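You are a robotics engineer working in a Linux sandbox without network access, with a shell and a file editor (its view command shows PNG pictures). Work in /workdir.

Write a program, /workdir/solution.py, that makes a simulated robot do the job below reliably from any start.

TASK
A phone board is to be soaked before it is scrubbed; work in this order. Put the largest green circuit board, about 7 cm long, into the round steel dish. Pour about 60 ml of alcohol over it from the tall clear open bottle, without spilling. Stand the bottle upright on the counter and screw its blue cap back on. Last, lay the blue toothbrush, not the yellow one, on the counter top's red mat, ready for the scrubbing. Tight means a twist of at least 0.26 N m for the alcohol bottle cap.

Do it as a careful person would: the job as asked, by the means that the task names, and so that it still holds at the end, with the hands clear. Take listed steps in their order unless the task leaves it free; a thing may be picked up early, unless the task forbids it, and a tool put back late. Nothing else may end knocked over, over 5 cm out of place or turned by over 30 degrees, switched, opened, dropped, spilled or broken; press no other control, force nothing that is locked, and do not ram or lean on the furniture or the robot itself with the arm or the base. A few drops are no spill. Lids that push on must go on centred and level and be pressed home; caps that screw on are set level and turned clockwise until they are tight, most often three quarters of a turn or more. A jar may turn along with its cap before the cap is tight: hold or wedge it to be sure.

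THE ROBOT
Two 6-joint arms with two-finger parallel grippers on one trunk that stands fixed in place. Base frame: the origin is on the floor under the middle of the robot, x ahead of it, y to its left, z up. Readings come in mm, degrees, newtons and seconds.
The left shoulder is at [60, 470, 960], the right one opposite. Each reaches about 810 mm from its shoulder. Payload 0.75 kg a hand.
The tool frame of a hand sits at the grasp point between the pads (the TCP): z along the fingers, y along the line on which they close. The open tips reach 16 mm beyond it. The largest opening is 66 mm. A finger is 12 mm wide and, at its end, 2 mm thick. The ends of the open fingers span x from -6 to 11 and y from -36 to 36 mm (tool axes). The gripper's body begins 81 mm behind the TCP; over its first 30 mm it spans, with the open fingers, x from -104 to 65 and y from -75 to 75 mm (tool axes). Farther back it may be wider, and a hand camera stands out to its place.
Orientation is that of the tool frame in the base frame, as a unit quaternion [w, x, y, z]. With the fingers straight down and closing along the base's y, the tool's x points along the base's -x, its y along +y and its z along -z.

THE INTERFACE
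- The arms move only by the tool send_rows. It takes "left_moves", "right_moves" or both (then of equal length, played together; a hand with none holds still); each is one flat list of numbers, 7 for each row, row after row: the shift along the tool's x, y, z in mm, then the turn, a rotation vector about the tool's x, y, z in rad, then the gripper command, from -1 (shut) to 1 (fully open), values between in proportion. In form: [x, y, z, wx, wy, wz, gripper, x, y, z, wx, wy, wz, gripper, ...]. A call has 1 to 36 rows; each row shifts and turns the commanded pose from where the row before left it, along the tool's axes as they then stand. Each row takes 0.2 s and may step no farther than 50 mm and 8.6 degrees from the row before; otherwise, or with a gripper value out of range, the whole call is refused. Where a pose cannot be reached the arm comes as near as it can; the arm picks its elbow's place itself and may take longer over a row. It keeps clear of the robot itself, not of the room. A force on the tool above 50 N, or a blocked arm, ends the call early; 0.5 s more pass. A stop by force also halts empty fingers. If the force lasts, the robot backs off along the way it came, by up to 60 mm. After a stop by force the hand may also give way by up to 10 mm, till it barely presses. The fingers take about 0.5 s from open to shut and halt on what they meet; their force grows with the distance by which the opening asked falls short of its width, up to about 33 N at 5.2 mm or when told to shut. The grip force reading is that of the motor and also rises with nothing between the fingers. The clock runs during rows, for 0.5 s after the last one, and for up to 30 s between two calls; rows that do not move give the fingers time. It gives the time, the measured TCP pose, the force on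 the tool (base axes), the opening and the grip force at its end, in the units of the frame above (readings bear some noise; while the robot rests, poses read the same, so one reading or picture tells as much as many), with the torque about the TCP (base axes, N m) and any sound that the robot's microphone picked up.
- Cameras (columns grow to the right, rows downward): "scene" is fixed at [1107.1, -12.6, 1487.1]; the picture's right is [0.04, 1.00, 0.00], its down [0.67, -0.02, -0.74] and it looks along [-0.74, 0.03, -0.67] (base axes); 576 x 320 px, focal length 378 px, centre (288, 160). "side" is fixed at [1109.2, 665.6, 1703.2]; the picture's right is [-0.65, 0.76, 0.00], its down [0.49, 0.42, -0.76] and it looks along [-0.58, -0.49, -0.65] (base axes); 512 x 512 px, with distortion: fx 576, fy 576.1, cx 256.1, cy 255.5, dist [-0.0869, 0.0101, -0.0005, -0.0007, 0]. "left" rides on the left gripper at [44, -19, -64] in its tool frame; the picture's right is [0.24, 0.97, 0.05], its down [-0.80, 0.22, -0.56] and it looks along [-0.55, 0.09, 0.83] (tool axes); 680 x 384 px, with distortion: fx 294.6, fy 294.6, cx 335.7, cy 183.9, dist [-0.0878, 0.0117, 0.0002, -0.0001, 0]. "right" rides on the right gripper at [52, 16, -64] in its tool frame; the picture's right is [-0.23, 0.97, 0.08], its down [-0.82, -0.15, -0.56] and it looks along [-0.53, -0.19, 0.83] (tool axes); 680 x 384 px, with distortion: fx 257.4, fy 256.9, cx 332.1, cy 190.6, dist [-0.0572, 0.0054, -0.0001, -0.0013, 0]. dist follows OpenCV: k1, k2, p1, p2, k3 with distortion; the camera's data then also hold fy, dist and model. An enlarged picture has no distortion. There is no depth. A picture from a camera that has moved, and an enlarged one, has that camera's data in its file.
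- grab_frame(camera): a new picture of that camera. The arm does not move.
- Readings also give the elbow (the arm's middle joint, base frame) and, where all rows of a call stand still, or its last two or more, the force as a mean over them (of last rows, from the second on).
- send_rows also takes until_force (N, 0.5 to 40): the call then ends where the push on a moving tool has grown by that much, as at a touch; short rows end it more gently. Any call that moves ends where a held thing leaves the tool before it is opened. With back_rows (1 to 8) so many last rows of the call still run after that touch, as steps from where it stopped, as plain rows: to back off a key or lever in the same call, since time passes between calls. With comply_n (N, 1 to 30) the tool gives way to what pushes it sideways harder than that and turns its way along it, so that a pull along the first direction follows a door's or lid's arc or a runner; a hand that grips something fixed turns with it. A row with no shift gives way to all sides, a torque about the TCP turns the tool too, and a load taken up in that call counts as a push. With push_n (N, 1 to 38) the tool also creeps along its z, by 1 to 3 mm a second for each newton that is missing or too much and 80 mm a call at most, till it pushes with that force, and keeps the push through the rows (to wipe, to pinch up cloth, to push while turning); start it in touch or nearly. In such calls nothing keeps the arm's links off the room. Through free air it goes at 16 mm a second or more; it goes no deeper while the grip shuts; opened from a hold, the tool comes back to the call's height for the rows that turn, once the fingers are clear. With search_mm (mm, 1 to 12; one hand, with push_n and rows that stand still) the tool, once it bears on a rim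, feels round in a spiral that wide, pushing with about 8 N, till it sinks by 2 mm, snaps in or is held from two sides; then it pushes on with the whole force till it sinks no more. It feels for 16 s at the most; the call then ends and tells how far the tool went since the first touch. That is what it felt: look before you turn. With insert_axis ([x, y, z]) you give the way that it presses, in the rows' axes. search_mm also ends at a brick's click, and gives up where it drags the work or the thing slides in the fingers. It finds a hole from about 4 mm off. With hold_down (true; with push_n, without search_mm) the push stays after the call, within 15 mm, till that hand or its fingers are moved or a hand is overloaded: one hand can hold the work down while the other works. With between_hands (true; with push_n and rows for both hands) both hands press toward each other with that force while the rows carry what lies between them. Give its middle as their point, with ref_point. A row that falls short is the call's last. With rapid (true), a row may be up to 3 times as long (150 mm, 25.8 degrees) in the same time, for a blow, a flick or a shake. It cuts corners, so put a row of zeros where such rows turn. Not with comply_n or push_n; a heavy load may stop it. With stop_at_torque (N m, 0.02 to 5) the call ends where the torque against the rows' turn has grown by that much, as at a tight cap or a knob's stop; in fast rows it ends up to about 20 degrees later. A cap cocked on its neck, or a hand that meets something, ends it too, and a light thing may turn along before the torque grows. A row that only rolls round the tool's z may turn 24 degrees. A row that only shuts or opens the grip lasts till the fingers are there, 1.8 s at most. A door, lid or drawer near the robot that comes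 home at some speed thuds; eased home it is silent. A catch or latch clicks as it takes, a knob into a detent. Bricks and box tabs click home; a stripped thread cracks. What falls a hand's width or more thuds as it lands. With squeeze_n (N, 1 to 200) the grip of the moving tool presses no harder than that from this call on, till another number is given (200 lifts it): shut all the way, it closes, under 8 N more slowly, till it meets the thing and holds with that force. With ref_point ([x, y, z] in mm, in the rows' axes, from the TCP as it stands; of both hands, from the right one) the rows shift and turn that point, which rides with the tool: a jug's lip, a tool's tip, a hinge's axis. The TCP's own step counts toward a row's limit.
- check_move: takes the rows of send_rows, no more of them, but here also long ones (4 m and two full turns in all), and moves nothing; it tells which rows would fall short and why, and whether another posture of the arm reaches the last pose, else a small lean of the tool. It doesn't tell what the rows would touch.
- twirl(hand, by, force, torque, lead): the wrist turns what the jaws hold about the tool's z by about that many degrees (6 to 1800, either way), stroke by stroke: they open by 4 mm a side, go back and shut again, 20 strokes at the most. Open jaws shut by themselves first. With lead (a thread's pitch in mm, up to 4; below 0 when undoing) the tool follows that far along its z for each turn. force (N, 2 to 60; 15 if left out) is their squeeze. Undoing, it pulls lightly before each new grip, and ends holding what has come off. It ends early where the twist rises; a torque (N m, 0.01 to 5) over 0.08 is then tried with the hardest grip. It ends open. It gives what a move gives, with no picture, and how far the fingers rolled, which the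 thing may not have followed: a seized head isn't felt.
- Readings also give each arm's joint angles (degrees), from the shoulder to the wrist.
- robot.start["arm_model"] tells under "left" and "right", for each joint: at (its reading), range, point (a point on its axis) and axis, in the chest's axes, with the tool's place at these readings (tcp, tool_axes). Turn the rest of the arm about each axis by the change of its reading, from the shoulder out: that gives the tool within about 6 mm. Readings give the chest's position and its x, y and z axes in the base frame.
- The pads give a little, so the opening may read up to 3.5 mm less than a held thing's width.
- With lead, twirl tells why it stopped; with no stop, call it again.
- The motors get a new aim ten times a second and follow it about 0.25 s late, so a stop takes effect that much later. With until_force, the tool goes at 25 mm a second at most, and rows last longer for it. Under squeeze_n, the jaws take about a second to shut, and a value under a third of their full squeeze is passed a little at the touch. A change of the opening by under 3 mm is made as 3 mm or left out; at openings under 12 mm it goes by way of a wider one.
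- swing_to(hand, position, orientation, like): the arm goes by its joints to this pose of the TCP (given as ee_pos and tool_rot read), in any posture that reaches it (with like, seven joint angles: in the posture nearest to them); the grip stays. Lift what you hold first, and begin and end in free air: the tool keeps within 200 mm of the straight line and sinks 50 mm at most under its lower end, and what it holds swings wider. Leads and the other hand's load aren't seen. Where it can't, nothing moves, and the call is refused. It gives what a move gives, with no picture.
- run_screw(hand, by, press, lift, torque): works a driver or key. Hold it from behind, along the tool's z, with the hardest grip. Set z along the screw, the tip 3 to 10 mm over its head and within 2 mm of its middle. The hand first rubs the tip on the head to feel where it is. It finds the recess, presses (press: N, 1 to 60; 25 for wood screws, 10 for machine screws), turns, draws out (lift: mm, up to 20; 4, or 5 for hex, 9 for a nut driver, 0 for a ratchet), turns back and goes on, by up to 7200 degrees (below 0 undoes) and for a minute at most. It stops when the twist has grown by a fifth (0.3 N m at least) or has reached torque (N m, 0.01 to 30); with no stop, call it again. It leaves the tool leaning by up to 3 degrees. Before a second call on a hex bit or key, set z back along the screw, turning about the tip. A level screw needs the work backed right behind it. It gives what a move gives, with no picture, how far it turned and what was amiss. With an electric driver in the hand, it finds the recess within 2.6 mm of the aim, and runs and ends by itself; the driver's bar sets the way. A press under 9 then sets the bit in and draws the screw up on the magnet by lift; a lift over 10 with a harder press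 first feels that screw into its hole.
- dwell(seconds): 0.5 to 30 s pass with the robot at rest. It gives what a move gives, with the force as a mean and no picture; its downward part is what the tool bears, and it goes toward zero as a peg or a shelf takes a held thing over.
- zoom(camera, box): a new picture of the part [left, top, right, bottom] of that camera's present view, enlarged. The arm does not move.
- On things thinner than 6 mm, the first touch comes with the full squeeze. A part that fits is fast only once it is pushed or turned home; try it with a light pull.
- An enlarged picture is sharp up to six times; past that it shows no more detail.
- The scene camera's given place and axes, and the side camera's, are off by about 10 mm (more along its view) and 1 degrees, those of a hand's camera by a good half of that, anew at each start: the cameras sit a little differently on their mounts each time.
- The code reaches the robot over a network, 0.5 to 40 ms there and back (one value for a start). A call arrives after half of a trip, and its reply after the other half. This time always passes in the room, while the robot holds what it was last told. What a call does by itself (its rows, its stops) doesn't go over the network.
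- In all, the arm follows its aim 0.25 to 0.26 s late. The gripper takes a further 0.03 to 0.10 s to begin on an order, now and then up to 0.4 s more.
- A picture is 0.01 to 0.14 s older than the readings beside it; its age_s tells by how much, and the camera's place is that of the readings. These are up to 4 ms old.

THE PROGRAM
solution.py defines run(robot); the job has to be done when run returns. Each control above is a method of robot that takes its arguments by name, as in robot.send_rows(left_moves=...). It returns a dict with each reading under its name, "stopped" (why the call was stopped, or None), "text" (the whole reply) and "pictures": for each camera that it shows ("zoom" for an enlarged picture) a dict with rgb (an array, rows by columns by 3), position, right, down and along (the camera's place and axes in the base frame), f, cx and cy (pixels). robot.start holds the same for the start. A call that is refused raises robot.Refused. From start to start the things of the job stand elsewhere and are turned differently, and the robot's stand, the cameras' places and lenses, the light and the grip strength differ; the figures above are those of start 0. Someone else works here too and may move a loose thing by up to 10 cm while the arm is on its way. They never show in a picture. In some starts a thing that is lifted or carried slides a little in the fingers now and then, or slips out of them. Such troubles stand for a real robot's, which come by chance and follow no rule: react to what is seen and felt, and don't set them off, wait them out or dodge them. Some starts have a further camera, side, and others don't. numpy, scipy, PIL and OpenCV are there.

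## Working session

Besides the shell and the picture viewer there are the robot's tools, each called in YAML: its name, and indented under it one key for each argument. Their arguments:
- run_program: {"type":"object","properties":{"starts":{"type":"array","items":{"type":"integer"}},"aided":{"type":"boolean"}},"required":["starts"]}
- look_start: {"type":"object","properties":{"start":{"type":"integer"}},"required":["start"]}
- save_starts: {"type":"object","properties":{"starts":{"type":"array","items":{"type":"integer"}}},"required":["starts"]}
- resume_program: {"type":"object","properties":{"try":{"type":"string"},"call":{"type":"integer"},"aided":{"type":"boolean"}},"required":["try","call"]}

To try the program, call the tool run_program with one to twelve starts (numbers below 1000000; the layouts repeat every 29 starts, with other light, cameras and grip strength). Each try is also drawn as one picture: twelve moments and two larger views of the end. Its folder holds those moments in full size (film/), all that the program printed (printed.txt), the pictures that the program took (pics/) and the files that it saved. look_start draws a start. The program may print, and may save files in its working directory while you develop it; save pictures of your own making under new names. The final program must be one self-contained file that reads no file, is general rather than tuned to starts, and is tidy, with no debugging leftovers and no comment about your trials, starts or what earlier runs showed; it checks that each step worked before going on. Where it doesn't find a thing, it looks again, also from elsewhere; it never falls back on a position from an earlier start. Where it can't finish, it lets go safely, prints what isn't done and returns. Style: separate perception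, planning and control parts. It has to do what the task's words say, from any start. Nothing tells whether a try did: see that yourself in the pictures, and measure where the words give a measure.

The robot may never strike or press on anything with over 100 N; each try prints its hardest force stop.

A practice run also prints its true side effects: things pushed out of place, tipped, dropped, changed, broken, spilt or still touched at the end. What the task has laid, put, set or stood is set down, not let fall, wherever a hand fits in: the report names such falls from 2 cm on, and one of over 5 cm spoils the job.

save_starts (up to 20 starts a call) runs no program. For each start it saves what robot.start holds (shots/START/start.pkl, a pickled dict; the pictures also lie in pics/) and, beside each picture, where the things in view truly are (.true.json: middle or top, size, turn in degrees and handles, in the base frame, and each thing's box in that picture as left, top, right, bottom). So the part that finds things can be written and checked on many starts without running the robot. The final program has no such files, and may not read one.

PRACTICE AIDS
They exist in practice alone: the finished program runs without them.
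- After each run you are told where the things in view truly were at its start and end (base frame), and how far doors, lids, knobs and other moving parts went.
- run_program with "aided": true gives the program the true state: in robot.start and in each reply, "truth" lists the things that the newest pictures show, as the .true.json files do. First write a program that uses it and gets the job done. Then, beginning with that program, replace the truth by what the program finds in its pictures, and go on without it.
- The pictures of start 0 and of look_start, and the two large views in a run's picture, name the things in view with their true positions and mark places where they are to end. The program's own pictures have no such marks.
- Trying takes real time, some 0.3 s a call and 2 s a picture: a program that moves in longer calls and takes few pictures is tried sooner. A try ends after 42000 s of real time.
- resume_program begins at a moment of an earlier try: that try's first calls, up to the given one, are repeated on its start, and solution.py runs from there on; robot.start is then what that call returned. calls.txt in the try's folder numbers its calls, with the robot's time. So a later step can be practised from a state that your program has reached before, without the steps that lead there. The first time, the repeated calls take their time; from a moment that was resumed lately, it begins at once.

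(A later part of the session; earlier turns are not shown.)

run_program:
  starts: [537,566,595,624]

```text
start 537: the program ran to its end; ended at 531 s after 272 calls; force stops 0; side effects: none; picture: runs/056_start537/film.png
truly, at the start (base frame, mm): donor board middle [473.0, 249.0, 782.0], turned -53.0 degrees; steel wash dish middle [394.0, -22.0, 801.0], turned -47.0 degrees; alcohol bottle middle [489.0, -159.0, 854.0], turned 66.0 degrees; repair counter top [704.0, 105.0, 780.0], turned 87.0 degrees; old toothbrush middle [472.0, -413.0, 787.0], turned -119.0 degrees; red heat mat top [617.0, -140.0, 782.0], turned 91.0 degrees; alcohol bottle cap middle [421.0, -173.0, 788.0], turned 57.0 degrees; black glue cap middle [622.0, 101.0, 791.0], turned -93.0 degrees; black glue tube middle [621.0, 62.0, 786.0], turned -93.0 degrees; clear glue cap middle [657.0, 100.0, 791.0], turned -93.0 degrees; clear glue tube middle [656.0, 60.0, 786.0], turned -93.0 degrees; hex screwdriver middle [696.0, 106.0, 834.0], turned 91.0 degrees; tripoint screwdriver middle [700.0, 83.0, 834.0], turned 91.0 degrees; star screwdriver middle [700.0, 58.0, 834.0], turned 91.0 degrees; cross screwdriver middle [698.0, 36.0, 834.0], turned 91.0 degrees; dispenser dish middle [651.0, -361.0, 878.0], slid to -0.0 (shut 0.0, open 5.0)
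truly, at the end (base frame, mm): donor board middle [400.0, -23.0, 786.0], turned 51.0 degrees; steel wash dish middle [394.0, -22.0, 801.0], turned -47.0 degrees; alcohol bottle middle [437.0, -179.0, 854.0], turned 73.0 degrees; repair counter top [704.0, 105.0, 780.0], turned 87.0 degrees; old toothbrush middle [612.0, -138.0, 789.0], turned -86.0 degrees; red heat mat top [614.0, -140.0, 782.0], turned 91.0 degrees; alcohol bottle cap middle [437.0, -179.0, 923.0], turned -179.0 degrees; dispenser dish middle [651.0, -361.0, 878.0], slid to -0.0 (shut 0.0, open 5.0); hot-air station plug middle [640.0, -453.0, 813.0], turned 87.0 degrees; alcohol dispenser middle [651.0, -361.0, 825.0], turned 55.0 degrees; sponge middle [603.0, -550.0, 796.0]; cell charger plug middle [671.0, 365.0, 813.0], turned 87.0 degrees; UV lamp plug middle [675.0, 453.0, 813.0], turned 87.0 degrees; screen warmer plug middle [667.0, 276.0, 813.0], turned 87.0 degrees
truly, parts that move: dispenser dish slides from 0 (shut) to 5 (open) mm: -0 at the start, -0 to -0 on the way, -0 at the end
Poured 61 ml.
Done.

start 566: the program ran to its end; ended at 434 s after 221 calls; force stops 0; side effects: none; picture: runs/056_start566/film.png
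truly, at the start (base frame, mm): donor board middle [473.0, 249.0, 782.0], turned -53.0 degrees; steel wash dish middle [394.0, -22.0, 801.0], turned -47.0 degrees; alcohol bottle middle [489.0, -159.0, 854.0], turned 66.0 degrees; repair counter top [704.0, 105.0, 780.0], turned 87.0 degrees; old toothbrush middle [472.0, -413.0, 787.0], turned -119.0 degrees; red heat mat top [617.0, -140.0, 782.0], turned 91.0 degrees; alcohol bottle cap middle [421.0, -173.0, 788.0], turned 57.0 degrees; black glue tube middle [621.0, 62.0, 786.0], turned -93.0 degrees; black glue cap middle [622.0, 102.0, 791.0], turned -93.0 degrees; clear glue tube middle [656.0, 60.0, 786.0], turned -93.0 degrees; clear glue cap middle [657.0, 100.0, 791.0], turned -93.0 degrees; cross screwdriver middle [698.0, 36.0, 834.0], turned 91.0 degrees; hex screwdriver middle [696.0, 106.0, 834.0], turned 91.0 degrees; star screwdriver middle [700.0, 58.0, 834.0], turned 91.0 degrees; tripoint screwdriver middle [699.0, 83.0, 834.0], turned 91.0 degrees; screwdriver block middle [698.0, 71.0, 800.0], turned 91.0 degrees
truly, at the end (base frame, mm): donor board middle [400.0, -21.0, 786.0], turned 50.0 degrees; steel wash dish middle [394.0, -22.0, 801.0], turned -47.0 degrees; alcohol bottle middle [487.0, -113.0, 854.0], turned 57.0 degrees; repair counter top [704.0, 105.0, 780.0], turned 87.0 degrees; old toothbrush middle [614.0, -138.0, 789.0], turned -87.0 degrees; red heat mat top [617.0, -140.0, 782.0], turned 91.0 degrees; alcohol bottle cap middle [487.0, -113.0, 923.0], turned 164.0 degrees; dispenser dish middle [651.0, -361.0, 878.0], slid to -0.0 (shut 0.0, open 5.0); hot-air station plug middle [640.0, -453.0, 813.0], turned 87.0 degrees; earpiece drawer middle [698.0, 545.0,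 944.0], slid to -0.0 (shut 0.0, open 90.0); alcohol dispenser middle [651.0, -361.0, 825.0], turned 55.0 degrees; sponge middle [603.0, -550.0, 796.0]; cell charger plug middle [671.0, 365.0, 813.0], turned 87.0 degrees; UV lamp plug middle [675.0, 453.0, 813.0], turned 87.0 degrees; motor drawer middle [698.0, 545.0, 895.0], slid to 0.0 (shut 0.0, open 90.0); screen warmer plug middle [667.0, 276.0, 813.0], turned 87.0 degrees
truly, parts that move: earpiece drawer slides from 0 (shut) to 90 (open) mm: -0 at the start, -0 to -0 on the way, -0 at the end; motor drawer slides from 0 (shut) to 90 (open) mm: 0 at the start, 0 to 0 on the way, 0 at the end; ringer drawer slides from 0 (shut) to 90 (open) mm: -0 at the start, -0 to -0 on the way, -0 at the end; dispenser dish slides from 0 (shut) to 5 (open) mm: -0 at the start, -0 to -0 on the way, -0 at the end; shield drawer slides from 0 (shut) to 90 (open) mm: 0 at the start, 0 to 0 on the way, 0 at the end; usb drawer slides from 0 (shut) to 90 (open) mm: 0 at the start, 0 to 0 on the way, 0 at the end; sim tray drawer slides from 0 (shut) to 90 (open) mm: 0 at the start, 0 to 0 on the way, 0 at the end
Poured 63 ml.
Done.

start 595: the program ran to its end; ended at 1455 s after 791 calls; force stops 0; side effects: alcohol bottle/cap was dropped, not set down; picture: runs/056_start595/film.png
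truly, at the start (base frame, mm): donor board middle [473.0, 249.0, 782.0], turned -53.0 degrees; steel wash dish middle [394.0, -22.0, 801.0], turned -47.0 degrees; alcohol bottle middle [489.0, -159.0, 854.0], turned 66.0 degrees; repair counter top [704.0, 105.0, 780.0], turned 87.0 degrees; old toothbrush middle [472.0, -413.0, 787.0], turned -119.0 degrees; red heat mat top [617.0, -140.0, 782.0], turned 91.0 degrees; alcohol bottle cap middle [421.0, -173.0, 788.0], turned 57.0 degrees; black glue cap middle [622.0, 102.0, 791.0], turned -93.0 degrees; black glue tube middle [621.0, 62.0, 786.0], turned -93.0 degrees; clear glue cap middle [657.0, 100.0, 791.0], turned -93.0 degrees; clear glue tube middle [656.0, 60.0, 786.0], turned -93.0 degrees; hex screwdriver middle [696.0, 106.0, 834.0], turned 91.0 degrees; tripoint screwdriver middle [699.0, 83.0, 834.0], turned 91.0 degrees; cross screwdriver middle [698.0, 36.0, 834.0], turned 91.0 degrees; star screwdriver middle [700.0, 58.0, 834.0], turned 91.0 degrees; screwdriver block middle [698.0, 71.0, 800.0], turned 91.0 degrees
truly, at the end (base frame, mm): donor board middle [402.0, -19.0, 786.0], turned 50.0 degrees; steel wash dish middle [395.0, -20.0, 801.0], turned -47.0 degrees; alcohol bottle middle [437.0, -135.0, 854.0], turned 42.0 degrees; repair counter top [704.0, 105.0, 780.0], turned 87.0 degrees; old toothbrush middle [472.0, -413.0, 787.0], turned -118.0 degrees; red heat mat top [617.0, -140.0, 782.0], turned 91.0 degrees; dispenser dish middle [651.0, -361.0, 878.0], slid to -0.0 (shut 0.0, open 5.0); hot-air station plug middle [640.0, -453.0, 813.0], turned 87.0 degrees; alcohol dispenser middle [651.0, -361.0, 825.0], turned 55.0 degrees; sponge middle [603.0, -550.0, 796.0]; cell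 charger plug middle [671.0, 365.0, 813.0], turned 87.0 degrees; UV lamp plug middle [675.0, 453.0, 813.0], turned 87.0 degrees; screen warmer plug middle [667.0, 276.0, 813.0], turned 87.0 degrees; shield drawer middle [698.0, 545.0, 846.0], slid to 0.0 (shut 0.0, open 90.0)
truly, parts that move: dispenser dish slides from 0 (shut) to 5 (open) mm: -0 at the start, -0 to -0 on the way, -0 at the end; shield drawer slides from 0 (shut) to 90 (open) mm: 0 at the start, 0 to 0 on the way, 0 at the end; sim tray drawer slides from 0 (shut) to 90 (open) mm: 0 at the start, 0 to 0 on the way, 0 at the end
Poured 60 ml.
Trouble: the cap isn't where it was.
Trouble: the cap doesn't go onto the neck.
Trouble: the cap doesn't go onto the neck.
Trouble: the cap doesn't go onto the neck.
Trouble: the cap doesn't go onto the neck.
Trouble: the cap doesn't go onto the neck.
Trouble: the cap doesn't go onto the neck.
Trouble: the cap isn't on the bottle.
Not done: screw its cap on; lay the blue toothbrush on the mat.

start 624: the program ran to its end; ended at 518 s after 269 calls; force stops 0; side effects: none; picture: runs/056_start624/film.png
truly, at the start (base frame, mm): donor board middle [473.0, 249.0, 782.0], turned -53.0 degrees; steel wash dish middle [394.0, -22.0, 801.0], turned -47.0 degrees; alcohol bottle middle [489.0, -159.0, 854.0], turned 66.0 degrees; repair counter top [704.0, 105.0, 780.0], turned 87.0 degrees; old toothbrush middle [472.0, -413.0, 787.0], turned -119.0 degrees; red heat mat top [617.0, -140.0, 782.0], turned 91.0 degrees; alcohol bottle cap middle [421.0, -173.0, 788.0], turned 57.0 degrees; dispenser dish middle [651.0, -361.0, 878.0], slid to -0.0 (shut 0.0, open 5.0); alcohol dispenser middle [651.0, -361.0, 825.0], turned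 55.0 degrees; flux tub lid middle [692.0, -291.0, 810.0], turned 87.0 degrees; toothbrush middle [678.0, -140.0, 789.0], turned 92.0 degrees; hot-air station plug middle [640.0, -453.0, 813.0], turned 87.0 degrees; flux tub middle [692.0, -291.0, 796.0], turned 87.0 degrees
truly, at the end (base frame, mm): donor board middle [400.0, -23.0, 786.0], turned 52.0 degrees; steel wash dish middle [394.0, -22.0, 801.0], turned -47.0 degrees; alcohol bottle middle [433.0, -168.0, 854.0], turned 59.0 degrees; repair counter top [704.0, 105.0, 780.0], turned 87.0 degrees; old toothbrush middle [617.0, -136.0, 789.0], turned -87.0 degrees; red heat mat top [617.0, -140.0, 782.0], turned 91.0 degrees; alcohol bottle cap middle [433.0, -168.0, 923.0], turned -178.0 degrees; dispenser dish middle [651.0, -361.0, 878.0], slid to -0.0 (shut 0.0, open 5.0); hot-air station plug middle [640.0, -453.0, 813.0], turned 87.0 degrees; alcohol dispenser middle [651.0, -361.0, 825.0], turned 55.0 degrees; sponge middle [603.0, -550.0, 796.0]; cell charger plug middle [671.0, 365.0, 813.0], turned 87.0 degrees; UV lamp plug middle [675.0, 453.0, 813.0], turned 87.0 degrees; screen warmer plug middle [667.0, 276.0, 813.0], turned 87.0 degrees
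truly, parts that move: dispenser dish slides from 0 (shut) to 5 (open) mm: -0 at the start, -0 to -0 on the way, -0 at the end
Poured 65 ml.
Done.
```

View /workdir/runs/056_start595/film.png

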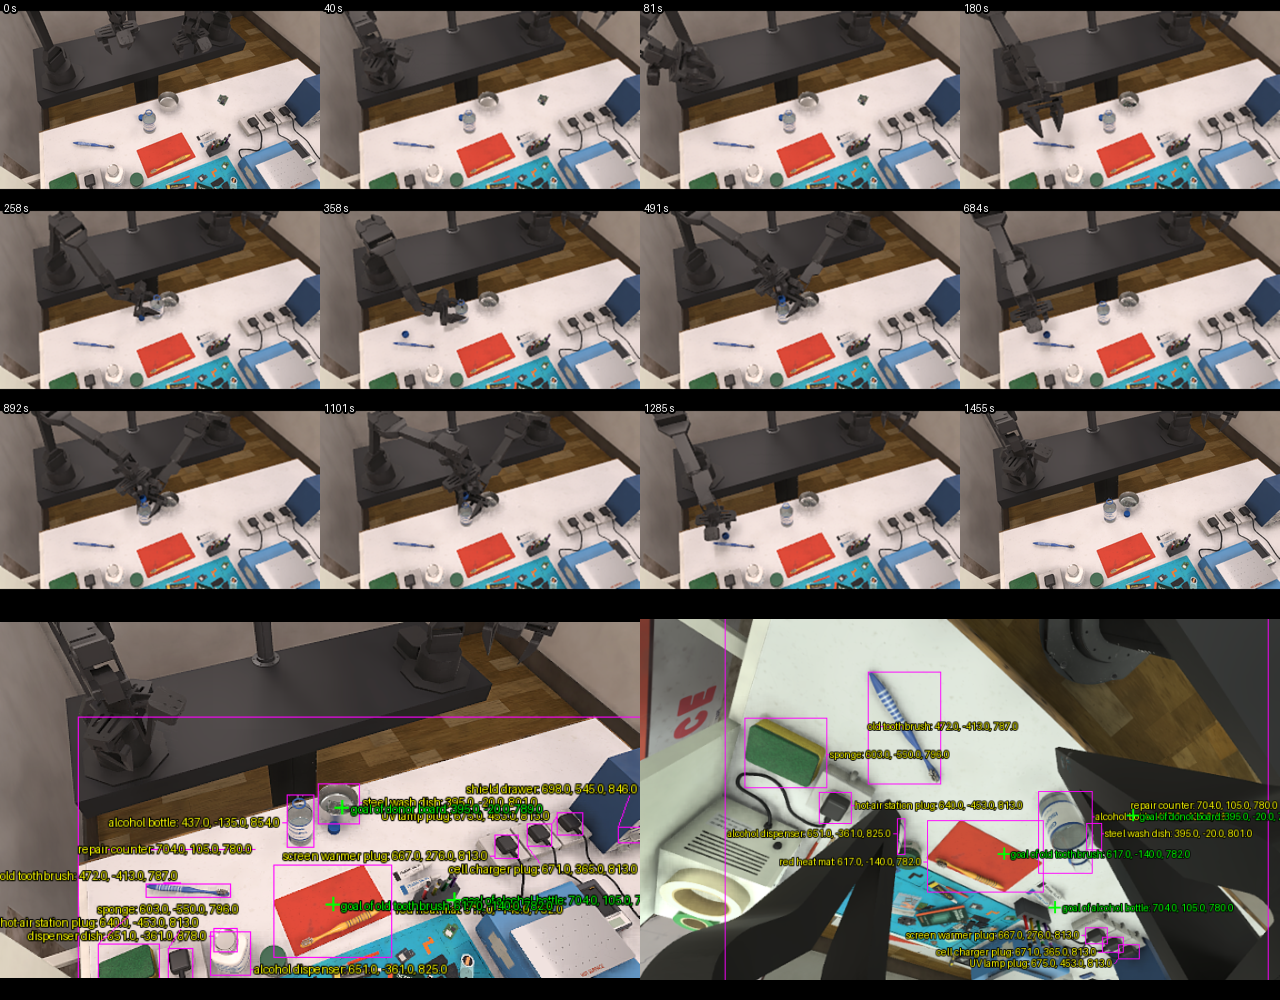

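```bash
cd /workdir && ls runs/056_start595 runs/056_start595/film; ls runs/056_start595/pics | grep png | tr '\n' ' '; sed -n 1,5p runs/056_start595/calls.txt | cut -c1-300
```

```text
runs/056_start595:
calls.txt
film
film.png
pics
printed.txt
solution.py

runs/056_start595/film:
00_0s.png
01_40s.png
02_81s.png
03_180s.png
04_258s.png
05_358s.png
06_491s.png
07_684s.png
08_892s.png
09_1101s.png
10_1285s.png
11_1455s.png
000_left.png 000_right.png 000_scene.png 000_side.png 005_left.png 007_left.png 010_left.png 012_left.png 015_left.png 017_left.png 020_left.png 022_left.png 025_left.png 027_left.png 030_left.png 032_left.png 036_right.png 039_right.png 041_right.png 044_right.png 046_right.png 049_right.png 051_right.png 054_right.png 056_right.png 059_right.png 061_right.png 063_right.png 069_left.png 085_left.png 089_left.png 096_left.png 103_right.png 105_right.png 111_right.png 113_right.png 117_zoom.png 119_right.png 120_left.png 122_right.png 123_left.png 130_right.png 132_zoom.png 134_right.png 135_left.png 137_right.png 138_left.png 143_right.png 144_zoom.png 147_right.png 149_right.png 161_right.png 168_right.png 170_right.png 191_right.png 193_right.png 199_right.png 201_right.png 213_right.png 216_right.png 224_right.png 226_right.png 230_right.png 233_right.png 241_left.png 243_left.png 251_right.png 255_right.png 267_right.png 271_right.png 283_right.png 287_right.png 318_right.png 320_right.png 331_left.png 333_left.png 341_right.png 345_right.png 356_right.png 360_right.png 372_right.png 376_right.png 407_right.png 409_right.png 417_left.png 419_left.png 427_right.png 431_right.png 442_right.png 446_right.png 458_right.png 462_right.png 492_right.png 494_right.png 507_left.png 509_left.png 516_right.png 520_right.png 532_right.png 536_right.png 547_right.png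 551_right.png 583_right.png 585_right.png 593_left.png 595_left.png 602_right.png 606_right.png 618_right.png 622_right.png 633_right.png 637_right.png 668_right.png 670_right.png 679_left.png 681_left.png 688_right.png 692_right.png 703_right.png 707_right.png 719_right.png 723_right.png 754_right.png 756_right.png 764_left.png 766_left.png 773_right.png 777_right.png 789_right.png 793_right.png 797_right.png 808_right.png 812_right.png 816_right.png 827_right.png 831_right.png 842_right.png 1 2.0 s swing_to
2 3.8 s swing_to
3 8.2 s send_rows
4 8.2 s grab_frame
5 10.5 s send_rows
```

```bash
cd /workdir && cat dev/mont.py; python - <<'E'
from PIL import Image,ImageDraw
d='/workdir/runs/056_start595/pics/'
n=['233_right','251_right','255_right','267_right','271_right','283_right','287_right','341_right','345_right']
W=Image.new('RGB',(680*3,384*3))
for i,k in enumerate(n):
    im=Image.open(d+k+'.png'); ImageDraw.Draw(im).text((5,5),k,fill='yellow'); W.paste(im,(680*(i%3),384*(i//3)))
W.save('/workdir/tmp/m.png')
E
sed -n 225,300p runs/056_start595/calls.txt | tr '\n' ';'
```

```text
import sys,cv2,numpy as np,os
# usage: mont.py cols scale files...
cols=int(sys.argv[1]); sc=float(sys.argv[2]); fs=sys.argv[3:]
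ims=[]
for f in fs:
    im=cv2.imread(f)
    if sc!=1: im=cv2.resize(im,None,fx=sc,fy=sc,interpolation=cv2.INTER_AREA if sc<1 else cv2.INTER_CUBIC)
    cv2.putText(im,os.path.basename(f)[:-4],(4,14),0,0.45,(0,255,255),1)
    ims.append(im)
H=max(i.shape[0] for i in ims); W=max(i.shape[1] for i in ims)
rows=(len(ims)+cols-1)//cols
M=np.zeros((rows*H,cols*W,3),np.uint8)
for k,i in enumerate(ims):
    M[(k//cols)*H:(k//cols)*H+i.shape[0],(k%cols)*W:(k%cols)*W+i.shape[1]]=i
cv2.imwrite('/workdir/tmp/m.png',M)
225 445.7 s send_rows;226 448.6 s send_rows;227 450.1 s send_rows;228 452.5 s send_rows;229 453.8 s send_rows;230 454.7 s send_rows;231 454.7 s grab_frame;232 456.3 s send_rows;233 457.8 s send_rows;234 459.3 s send_rows;235 459.3 s grab_frame;236 461.5 s send_rows;237 463.0 s send_rows;238 464.5 s send_rows;239 466.1 s send_rows;240 468.2 s send_rows;241 471.1 s send_rows;242 472.6 s send_rows;243 474.9 s send_rows;244 476.3 s send_rows;245 477.2 s send_rows;246 477.2 s grab_frame;247 478.8 s send_rows;248 480.3 s send_rows;249 481.8 s send_rows;250 481.8 s grab_frame;251 484.0 s send_rows;252 485.5 s send_rows;253 487.0 s send_rows;254 488.5 s send_rows;255 490.6 s send_rows;256 493.6 s send_rows;257 495.1 s send_rows;258 497.4 s send_rows;259 504.4 s send_rows;260 505.5 s send_rows;261 508.0 s send_rows;262 514.9 s send_rows;263 518.0 s send_rows;264 519.5 s send_rows;265 521.0 s send_rows;266 522.5 s send_rows;267 524.1 s send_rows;268 525.4 s send_rows;269 526.3 s send_rows;270 527.6 s send_rows;271 529.7 s send_rows;272 531.2 s dwell;273 533.4 s send_rows;274 534.9 s dwell;275 537.6 s send_rows;276 538.9 s send_rows;277 540.1 s send_rows;278 542.9 s send_rows;279 542.9 s grab_frame;280 544.6 s send_rows;281 544.6 s grab_frame;282 546.2 s send_rows;283 547.7 s send_rows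;284 549.2 s send_rows;285 550.8 s send_rows;286 552.3 s send_rows;287 554.6 s send_rows;288 556.5 s send_rows;289 559.7 s send_rows;290 566.6 s send_rows;291 566.6 s grab_frame;292 568.3 s send_rows;293 568.3 s grab_frame;294 569.9 s send_rows;295 571.4 s send_rows;296 572.9 s send_rows;297 574.9 s send_rows;298 581.8 s send_rows;299 582.7 s send_rows;300 582.7 s grab_frame;
```

View /workdir/tmp/m.png

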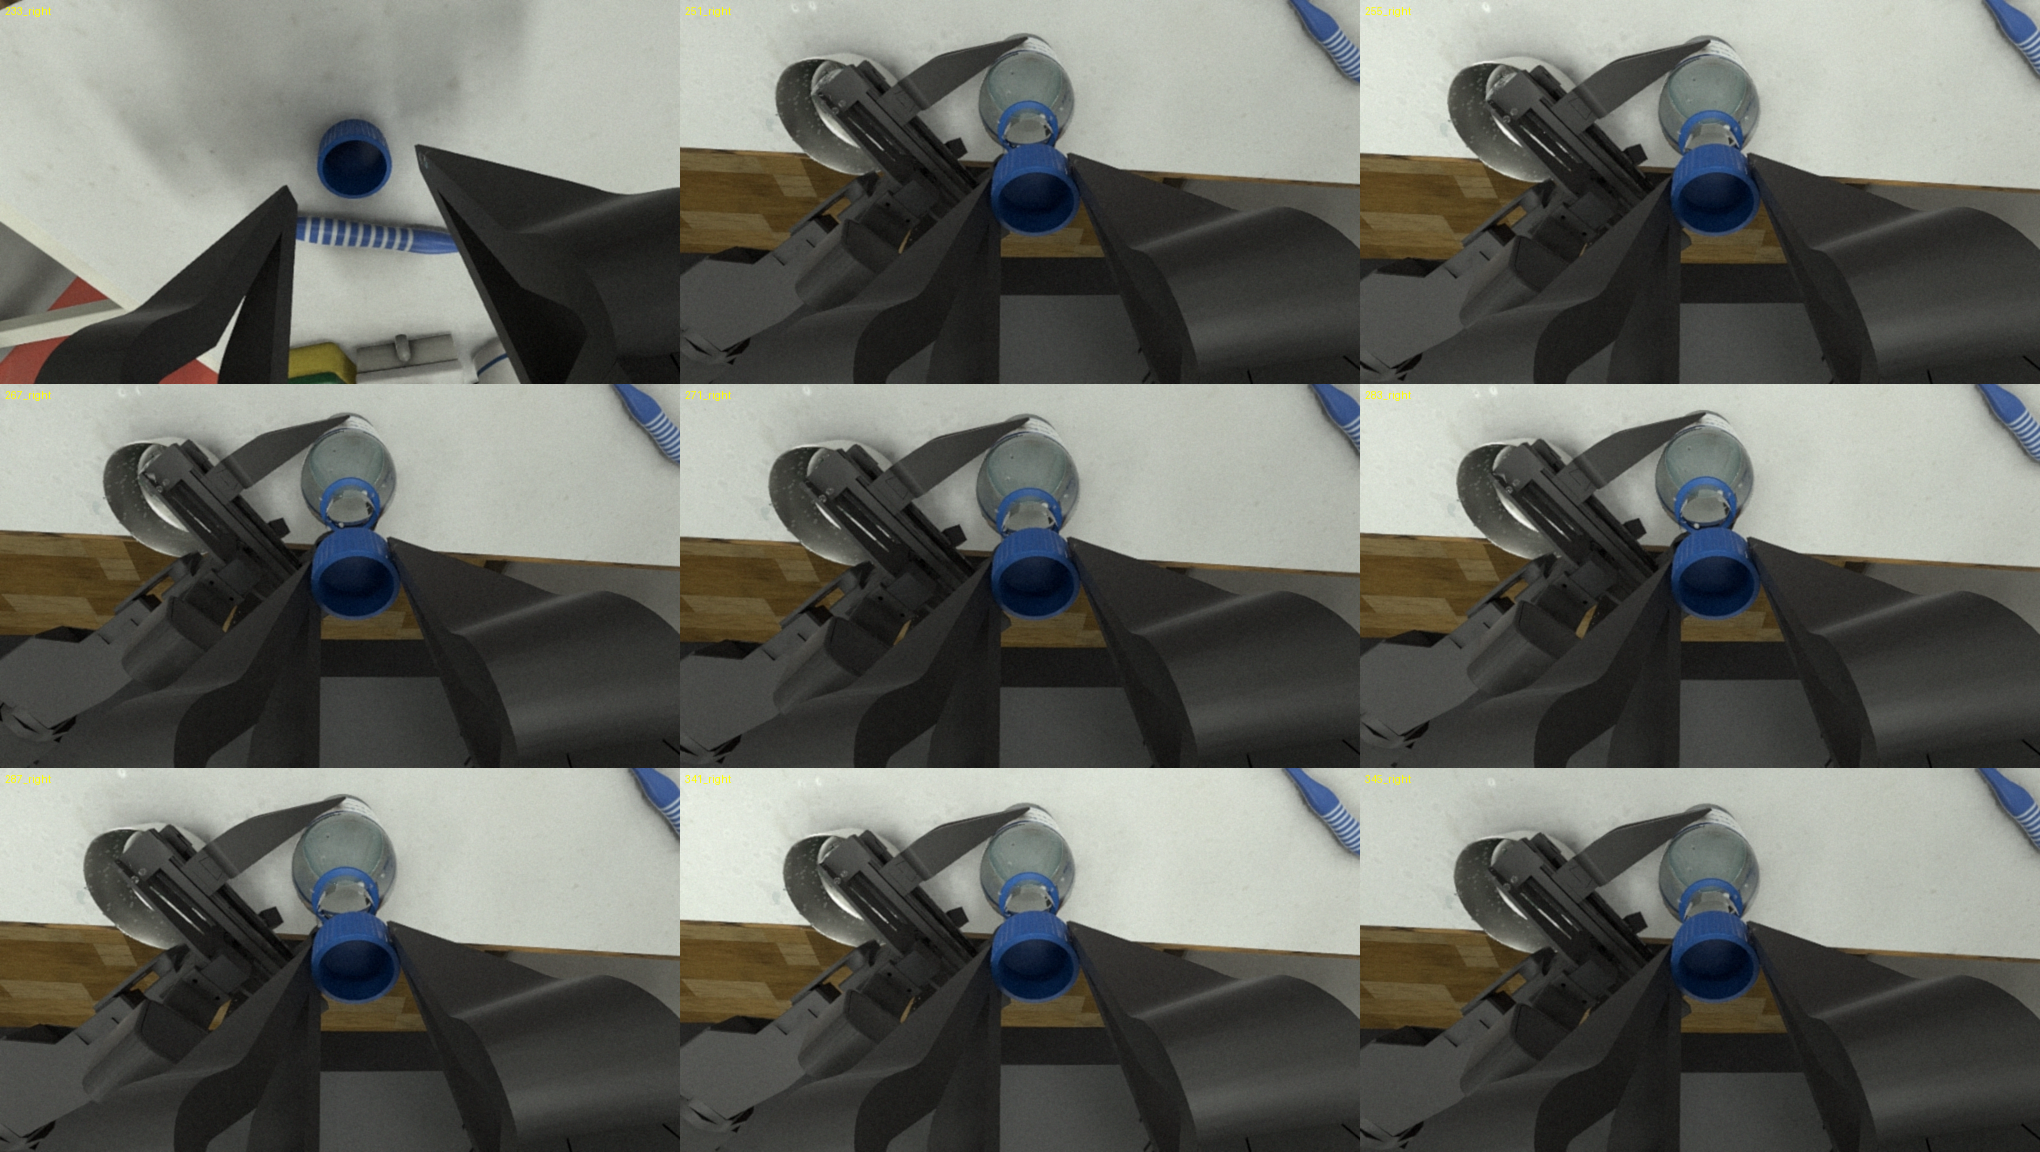

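```bash
cd /workdir && d=runs/056_start595/pics; python dev/mont.py 3 1 $d/149_right.png $d/161_right.png $d/168_right.png $d/170_right.png $d/191_right.png $d/193_right.png $d/199_right.png $d/213_right.png $d/216_right.png $d/224_right.png $d/226_right.png $d/230_right.png; sed -n 150,225p runs/056_start595/calls.txt | tr '\n' ';'
```

```text
150 308.0 s send_rows;151 309.5 s send_rows;152 311.1 s send_rows;153 312.4 s send_rows;154 313.7 s send_rows;155 314.6 s send_rows;156 315.7 s send_rows;157 317.8 s send_rows;158 320.8 s send_rows;159 322.1 s send_rows;160 330.9 s send_rows;161 330.9 s grab_frame;162 332.7 s send_rows;163 332.7 s grab_frame;164 334.2 s send_rows;165 335.8 s send_rows;166 337.3 s send_rows;167 339.4 s send_rows;168 339.4 s grab_frame;169 348.4 s send_rows;170 348.4 s grab_frame;171 350.3 s send_rows;172 351.8 s send_rows;173 353.4 s send_rows;174 354.9 s send_rows;175 356.4 s send_rows;176 357.7 s send_rows;177 359.0 s send_rows;178 359.9 s send_rows;179 361.7 s send_rows;180 364.2 s send_rows;181 364.2 s grab_frame;182 365.8 s send_rows;183 372.1 s send_rows;184 372.1 s grab_frame;185 373.6 s dwell;186 375.8 s send_rows;187 377.3 s dwell;188 380.0 s send_rows;189 381.3 s send_rows;190 383.5 s send_rows;191 383.5 s grab_frame;192 387.3 s send_rows;193 387.4 s grab_frame;194 390.8 s send_rows;195 392.6 s send_rows;196 395.3 s send_rows;197 395.4 s grab_frame;198 397.1 s send_rows;199 397.1 s grab_frame;200 398.7 s send_rows;201 400.2 s send_rows;202 401.7 s send_rows;203 404.2 s send_rows;204 406.0 s send_rows;205 409.2 s send_rows;206 416.1 s send_rows;207 416.1 s grab_frame;208 417.8 s send_rows;209 417.9 s grab_frame;210 419.4 s send_rows;211 420.9 s send_rows;212 422.4 s send_rows;213 424.4 s send_rows;214 431.4 s send_rows;215 432.3 s send_rows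;216 432.3 s grab_frame;217 433.8 s send_rows;218 435.4 s send_rows;219 436.9 s send_rows;220 436.9 s grab_frame;221 439.0 s send_rows;222 440.6 s send_rows;223 442.1 s send_rows;224 443.6 s send_rows;225 445.7 s send_rows;
```

View /workdir/tmp/m.png

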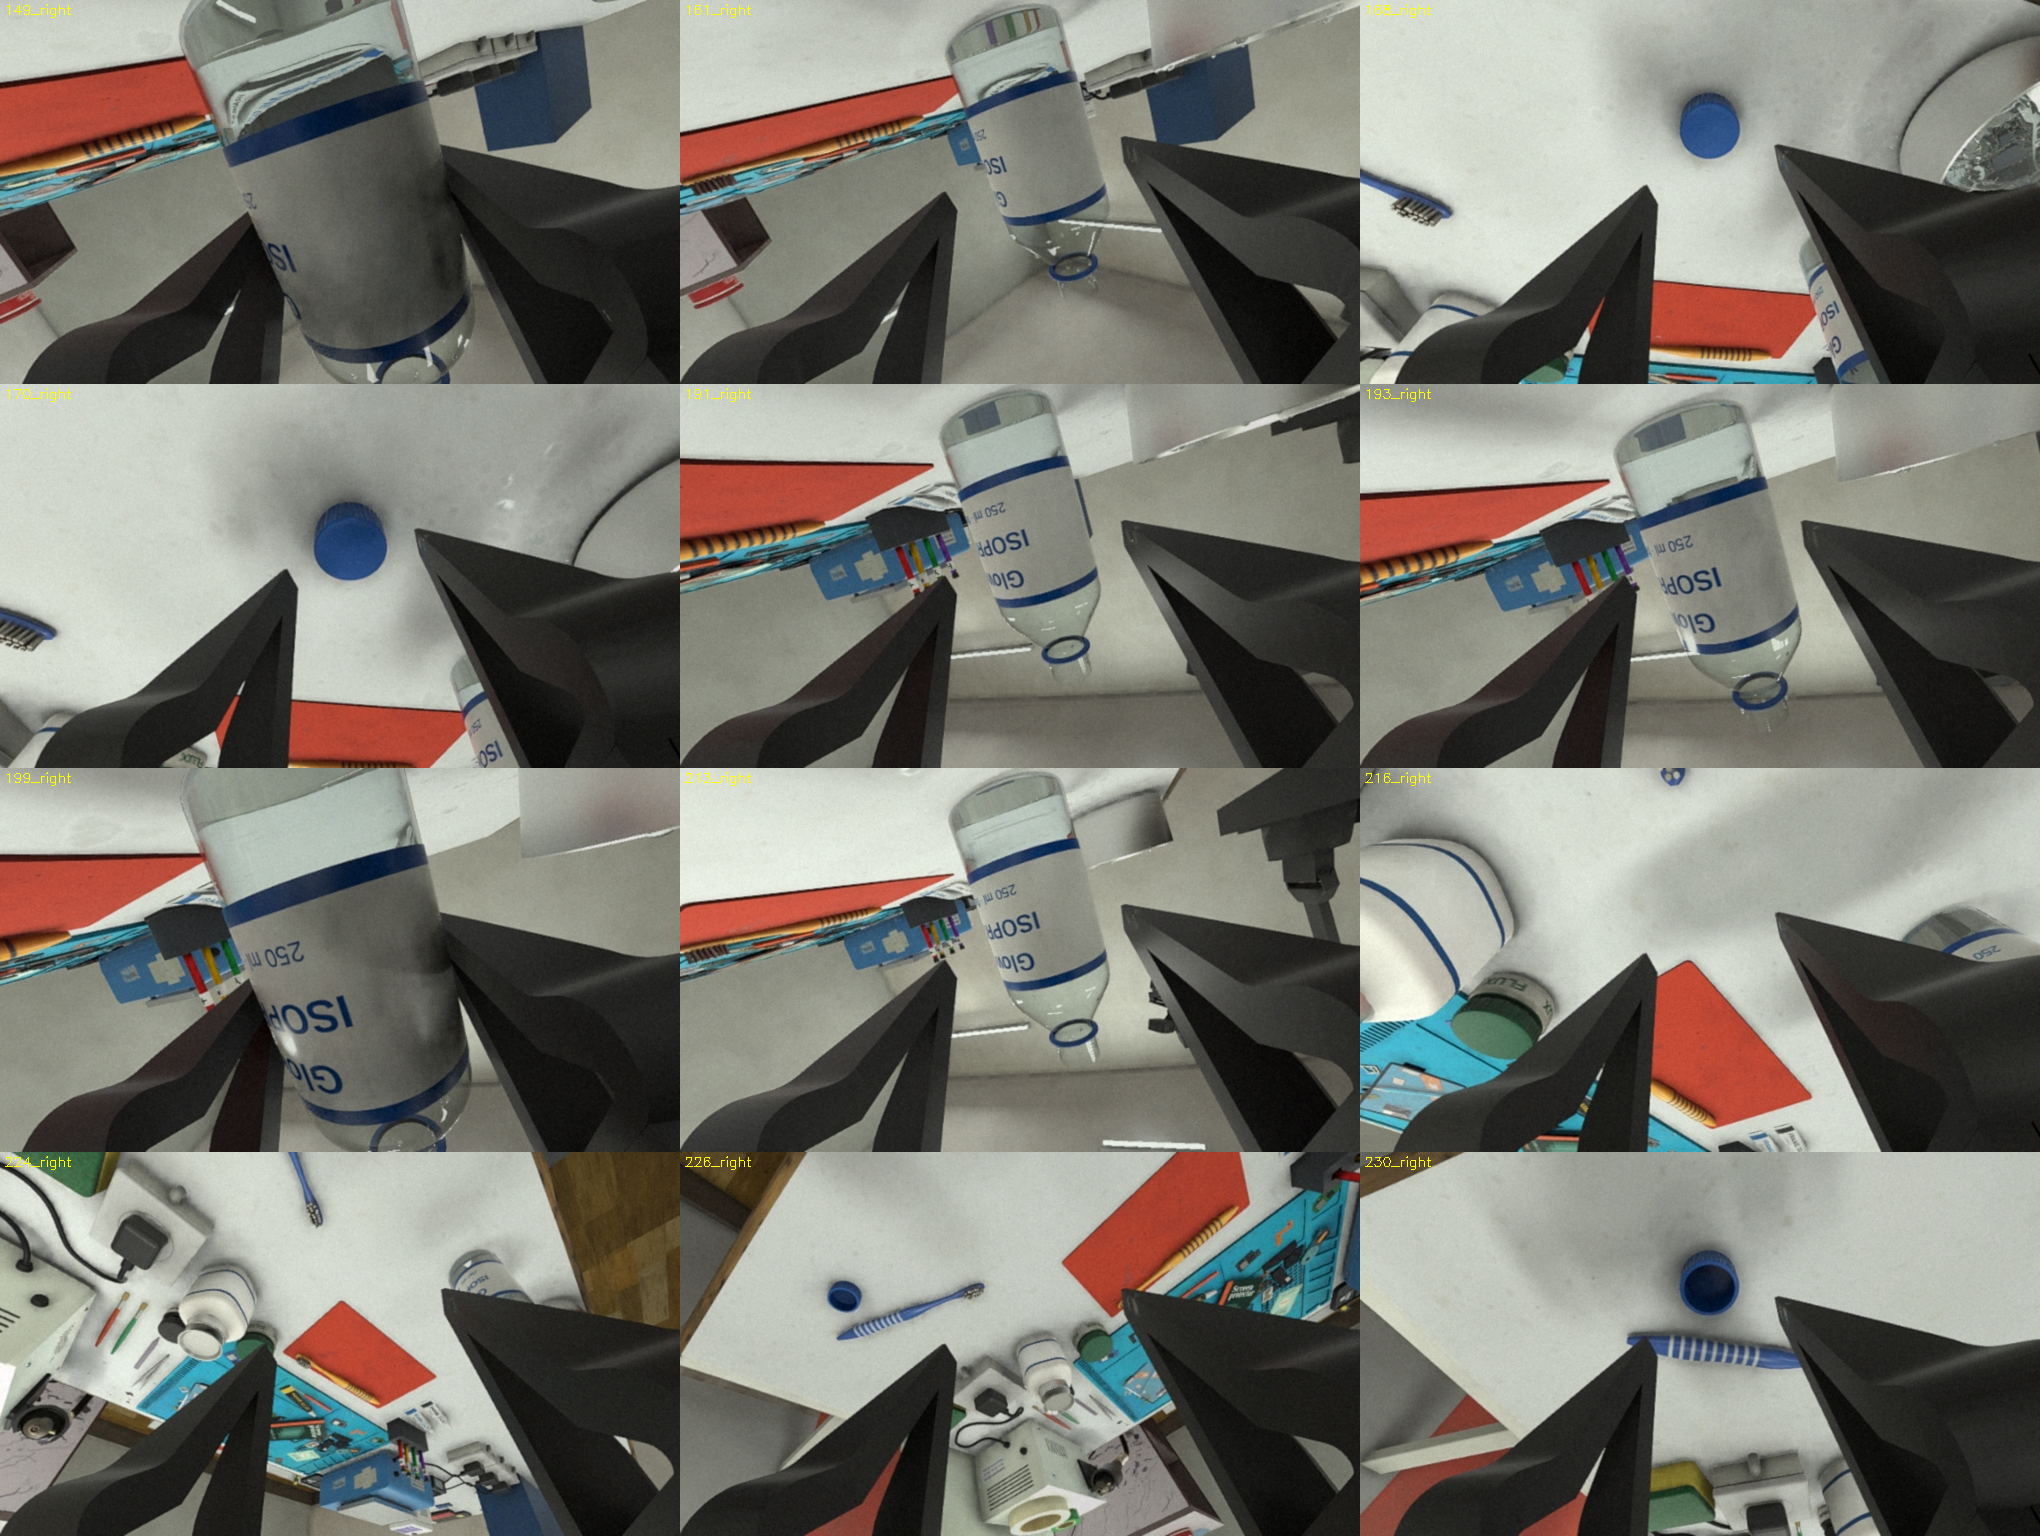

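```bash
cd /workdir && sed -n 1,330p src/70_job.py
```

```text
class Worker:
    """The skills of both arms together: looking, reaching, taking hold and putting down."""

    def __init__(self, robot):
        self.robot = robot
        self.arms = self.left, self.right = [Arm(robot, hand) for hand in HANDS]
        self.left.other, self.right.other = self.right, self.left
        self.scene = Scene()
        self.plan = Planner(self.scene)
        self.surveys = 0
        self.origins = {}       # where each thing was last taken from
        self.mislaid = set()    # things that have to be looked for
        self.trusted = set()    # things that a search found in place after all

    # ---- looking ---------------------------------------------------------------------

    def survey(self):
        """Look at the counter from all round, calibrate the arms and find the things."""
        views, rise = [], 15 * self.surveys * UP
        self.surveys += 1
        for arm in self.arms:
            arm.swing(rest_posture(arm))
        for arm in self.arms:
            for place in SURVEY:
                q = arm.nominal.solve(shifted(mirrored(arm.hand, *place), rise), arm.q)
                if q is not None:
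                    arm.follow([q], 44, 7.8)
                    views.append(arm.look())
            arm.follow([rest_posture(arm)], 44, 7.8)
        models, points, miss = calibrate(self.robot.start, views)
        note("calibrated", miss, len(points))
        if miss > 0.8:
            raise Trouble("the arms' pictures don't agree")
        for view in views:
            arm = self.arms[HANDS.index(view.hand)]
            arm.model = models[arm.hand]
            view.frame, view.blockers = arm.model.camera(view.q), arm.blockers(view.q, view.gap)[:4]
        self.scene = read_scene(views, points)
        self.plan = Planner(self.scene)
        for name in sorted(LEAST_MATCH.keys() - self.scene.things.keys()):
            self.seek(name)

    def seek(self, name):
        """Look for a thing from several sides: near where it was, then all over the counter."""
        free = [arm for arm in self.arms if not arm.held]
        if not free:
            raise Trouble(f"no hand is free to look for the {name}")
        self.go_to_rest(*[arm for arm in self.arms if not arm.holds("bottle")])
        before = self.scene.things.get(name)
        found = None
        if before is not None:
            with suppress(Trouble):
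                found = self.seek_near(name, before, free)
        if found is None:
            views = []
            for arm in free:
                self.go_to_rest(*free)
                for q in self.plan.round_trip(arm):
                    self.go(arm, q)
                    views.append(arm.look())
            found = locate(name, views, self.scene.counter)
        if found is None:
            if self.carrier():
                # The hand with the bottle may be what hides the thing.
                self.put_down(self.carrier(), self.origins["bottle"])
            raise Trouble(f"the {name} is nowhere to be seen")
        self.scene.things[name] = found
        self.mislaid.discard(name)
        self.trusted.discard(name)
        if before is not None and max(apart(found, before)) < 6:
            self.trusted.add(name)
        self.go_to_rest(*free)

    def seek_near(self, name, before, arms):
        near, views, found = before[:3, 3], [], None
        arm = min(arms, key=lambda arm: norm(arm.model.shoulder - near))
        while found is None and len(views) < 3:
            avoid = [heading(near - view.eye) for view in views]
            self.go(arm, self.plan.vantage(arm, near, 62, 340, avoid))
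            views.append(arm.look())
            if len(views) > 1:
                found = locate(name, views, self.scene.counter, near, 150)
        return confirm(name, views, before) if found is None else found

    def recheck(self, arm, name, view=None):
        """Look again at a thing and correct its place; returns the small correction as a frame."""
        before = self.scene.things[name]
        found = confirm(name, [view or arm.look()], before)
        if found is None and name in self.trusted:
            found = before
        if found is None or max(apart(found, before)) > 11:
            self.mislaid.add(name)
            raise Trouble(f"the {name} isn't where it was")
        self.scene.things[name] = found
        return found @ inverse(before)

    def watch(self, arm, name, dip, distance):
        """A picture from some way off that shows a thing in its known place."""
        self.go(arm, self.plan.vantage(arm, self.scene.things[name][:3, 3], dip, distance))
        arm.open_to(WIDEST_GAP)
        view = arm.look()
        self.recheck(arm, name, view)
        return view

    @staticmethod
    def check_load(arm, view=None):
        """See how the held thing sits in the fingers, by their own camera or in another view."""
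        found = in_fingers(arm.held[0], [view or arm.look(at_load=True)], arm.load, arm.tool)
        if found is not None:
            arm.held = arm.held[0], inverse(arm.tool) @ found

    # ---- moving and handling ---------------------------------------------------------

    def go(self, arm, q):
        if np.abs(q - arm.goal).max() > 0.05:
            arm.travel(self.plan.route(arm, q), *((24, 6) if arm.held else (38, 7.5)))

    def go_to_rest(self, *arms):
        for arm in arms:
            self.go(arm, self.plan.waiting(arm))
            if not arm.held:
                arm.open_to(WIDEST_GAP)

    def come_to(self, arm, name, choice):
        """Go to where a chosen approach to a thing begins; returns the pose in which it ends."""
        if choice.q is None:
            raise Trouble(f"the {arm.hand} hand can't get at the {name}")
        self.go(arm, choice.q)
        return self.recheck(arm, name) @ choice.tool

    def holder(self, name):
        return next((arm for arm in self.arms if arm.holds(name)), None)

    def carrier(self):
        """The arm that holds the bottle aloft, if there is one."""
        return None if "bottle" in self.scene.things else self.holder("bottle")

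    def take_hold(self, arm, name):
        self.trusted.discard(name)
        arm.take_hold(name, self.scene.things[name])
        self.origins[name] = self.scene.things.pop(name)

    def pick_up(self, arm, name):
        """Take the board, the cap or the brush from above."""
        arm.open_to(HANDLING[name].look_gap)
        tool = self.come_to(arm, name, self.plan.pick(arm, name))
        arm.open_to(HANDLING[name].take_gap)
        arm.line(shifted(tool, 22 * UP))
        if name != "board":
            tool = self.recheck(arm, name) @ tool
        if name == "cap":
            arm.creep(tool, 0.9)
        else:
            arm.creep(shifted(tool, 5 * UP), 1.1)
            arm.touch_down(tool)
        self.take_hold(arm, name)
        arm.line(shifted(arm.tool, 25 * UP), mm=8)

    def grip_bottle(self, arm, choice):
        arm.open_to(WIDEST_GAP)
        tool = self.come_to(arm, "bottle", choice)
        arm.line(shifted(tool, -44 * unit(tool[:3, 2] * [1, 1, 0])))
        arm.creep(self.recheck(arm, "bottle") @ tool, 2.5)
        self.take_hold(arm, "bottle")

    def carry_bottle(self, arm, frame):
        """Carry the upright bottle to a frame, making up for what it slides in the fingers."""
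        _, path = self.plan.carry(arm, arm.goal, arm.grasp, frame)
        if path is None:
            raise Trouble("there is no free way for the bottle")
        arm.follow(path, 12, 4)
        self.check_load(arm)
        arm.line(frame @ arm.grasp)

    def mend_grip(self, arm):
        """If the upright bottle has slid far in the fingers, rest it on the counter and regrip."""
        aloft, standing = arm.load, levelled(arm.load, self.scene.counter)
        note("slide", apart(arm.grasp, arm.first_grasp), self.plan.can_regrip(arm, standing))
        if apart(arm.grasp, arm.first_grasp)[0] > 12 and self.plan.can_regrip(arm, standing):
            arm.touch_down(standing @ arm.grasp)
            standing = self.scene.things["bottle"] = levelled(arm.load, self.scene.counter)
            arm.open_to(WIDEST_GAP)
            arm.creep(standing @ arm.first_grasp, 2.5)
            arm.take_hold("bottle", standing)
            del self.scene.things["bottle"]
            self.carry_bottle(arm, aloft)

    def put_down(self, arm, frame):
        """Set the held thing down at a frame on the counter."""
        hover = shifted(frame, HANDLING[arm.held[0]].hover * UP)
        if arm.holds("bottle"):
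            self.carry_bottle(arm, hover)
        else:
            self.go(arm, posture_for(arm, hover @ arm.grasp))
        arm.creep(shifted(frame, 7 * UP) @ arm.grasp, 3)
        arm.touch_down(frame @ arm.grasp)
        self.let_go(arm, self.scene.counter)

    def let_go(self, arm, z):
        """Open the fingers on a thing that rests at height z, and draw the hand back."""
        name = arm.held[0]
        self.scene.things[name] = levelled(arm.load, z)
        arm.open_to(HANDLING[name].free_gap)
        self.draw_back(arm)

    def draw_back(self, arm):
        """Bring a hand into free air: back from round the bottle, or else upward."""
        aside = norm((self.scene.things.get("bottle", pose()) - arm.tool)[:2, 3])
        if lean_of(arm.tool) < 125 and aside < 66:
            arm.open_to(WIDEST_GAP)
            arm.line(backed_off(arm.tool, 72 - aside), mm=10)
        elif arm.tool[2, 3] < self.scene.counter + 190:
            arm.follow(lifting(arm, 45), 10, 4)
        arm.regain_aim()

    # ---- after a Trouble -------------------------------------------------------------

    def free_hands(self):
        """Take stock of what the hands still hold and bring them into free air."""
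        for arm in (self.right, self.left):
            arm.read(arm.call(self.robot.dwell, seconds=1))
            if arm.lost_load:
                self.mislaid.add(arm.held[0])
                self.let_go(arm, self.scene.counter)
            elif not arm.holds("bottle"):
                if not arm.held and arm.grip == -1:
                    arm.open_to(min(arm.gap + 12, WIDEST_GAP))
                self.draw_back(arm)
            elif lean_of(arm.load) > 25:
                arm.line(levelled(arm.load, self.scene.counter + 60) @ arm.grasp)

    def recover(self):
        if self.scene.ground:
            self.free_hands()
            for name in sorted(self.mislaid - {"board"}):
                self.seek(name)

    def give_up(self):
        """Put what the hands hold back where it was, and draw them clear."""
        if not self.scene.ground:
            return
        with suppress(Trouble):
            self.free_hands()
        first = self.carrier() or self.right
        for arm in (first, first.other):
            with suppress(Trouble):
                if arm.held and arm.held[0] in self.scene.things:
                    self.let_go(arm, self.scene.counter)
                elif arm.held:
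                    self.put_down(arm, self.origins[arm.held[0]])
                self.go_to_rest(arm)


# ======================================================================================
# The job
# ======================================================================================

# In ml. The first part of the dose shows how the bottle pours, so that the rest comes out right;
# it leaves a level that is still plain to see.
DOSE, FIRST_PART, LEAST_DOSE, PLAIN_LEVEL = 60.0, (15.0, 38.0), 54.0, 94.0
# The twist to be read in N m, which has the wrist's friction in it, and the least turn of a
# cap that has run down its thread.
CAP_TWIST, LEAST_CAP_TURN = 0.52, 190.0
CAP_SEAT = 9.0
ATTEMPTS = 8


class Job(Worker):
    """The steps of the job. Each checks its result and can be begun anew after a Trouble."""

    def __init__(self, robot):
        super().__init__(robot)
        self.full = self.volume = None
        self.lag, self.swept, self.poor_sights = LIP_LAG, [], []
        self.cap_turn, self.cap_jams = 0.0, 0

    def attempt(self, step):
        """Try a step, several times if need be; tells whether it got done."""
        note("step", step.__name__, self)
        self.trusted.clear()
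        for count in range(ATTEMPTS):
            try:
                if count:
                    self.recover()
                step()
                return True
            except (Trouble, ValueError, LookupError, cv2.error) as trouble:
                note("TROUBLE", str(trouble), type(trouble).__name__)
                print(f"Trouble: {trouble}.")
        return False

    # ---- board -----------------------------------------------------------------------

    def put_board_in_dish(self):
        arm = self.holder("board")
        if arm is None:
            if "board" in self.origins and self.board_is_in(self.left):
                return
            if "board" in self.mislaid:
                self.seek("board")
            arm = min(self.arms, key=lambda arm: self.plan.pick(arm, "board"))
            self.go_to_rest(arm.other)
            self.pick_up(arm, "board")
        tool = self.come_to(arm, "dish", self.plan.place(arm, "board", arm.grasp))
        arm.creep(shifted(tool, DISH_HEIGHT * UP), 2)
        arm.line(self.recheck(arm, "dish") @ tool, mm=5, free=False)
        note("lowered", (arm.tool - tool)[:3, 3], lean_of(arm.load), arm)
        if arm.tool[2, 3] > tool[2, 3] + 8:
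            raise Trouble("the board doesn't go into the dish")
        self.mislaid.add("board")
        self.let_go(arm, self.scene.counter)
        if not self.board_is_in(arm):
            raise Trouble("the board isn't in the dish")

    def board_is_in(self, arm):
        self.go_to_rest(arm.other)
        view = self.watch(arm, "dish", 72, 250)
        note("in dish", view)
        inside = board_in_dish(view, self.scene.things["dish"])
        if inside:
            del self.scene.things["board"]
        return inside

    # ---- alcohol ---------------------------------------------------------------------

    def pour_alcohol(self):
        if self.full and self.full - self.volume >= LEAST_DOSE:
            return
        arm = self.holder("bottle") or self.take_bottle(to_pour=True)
```

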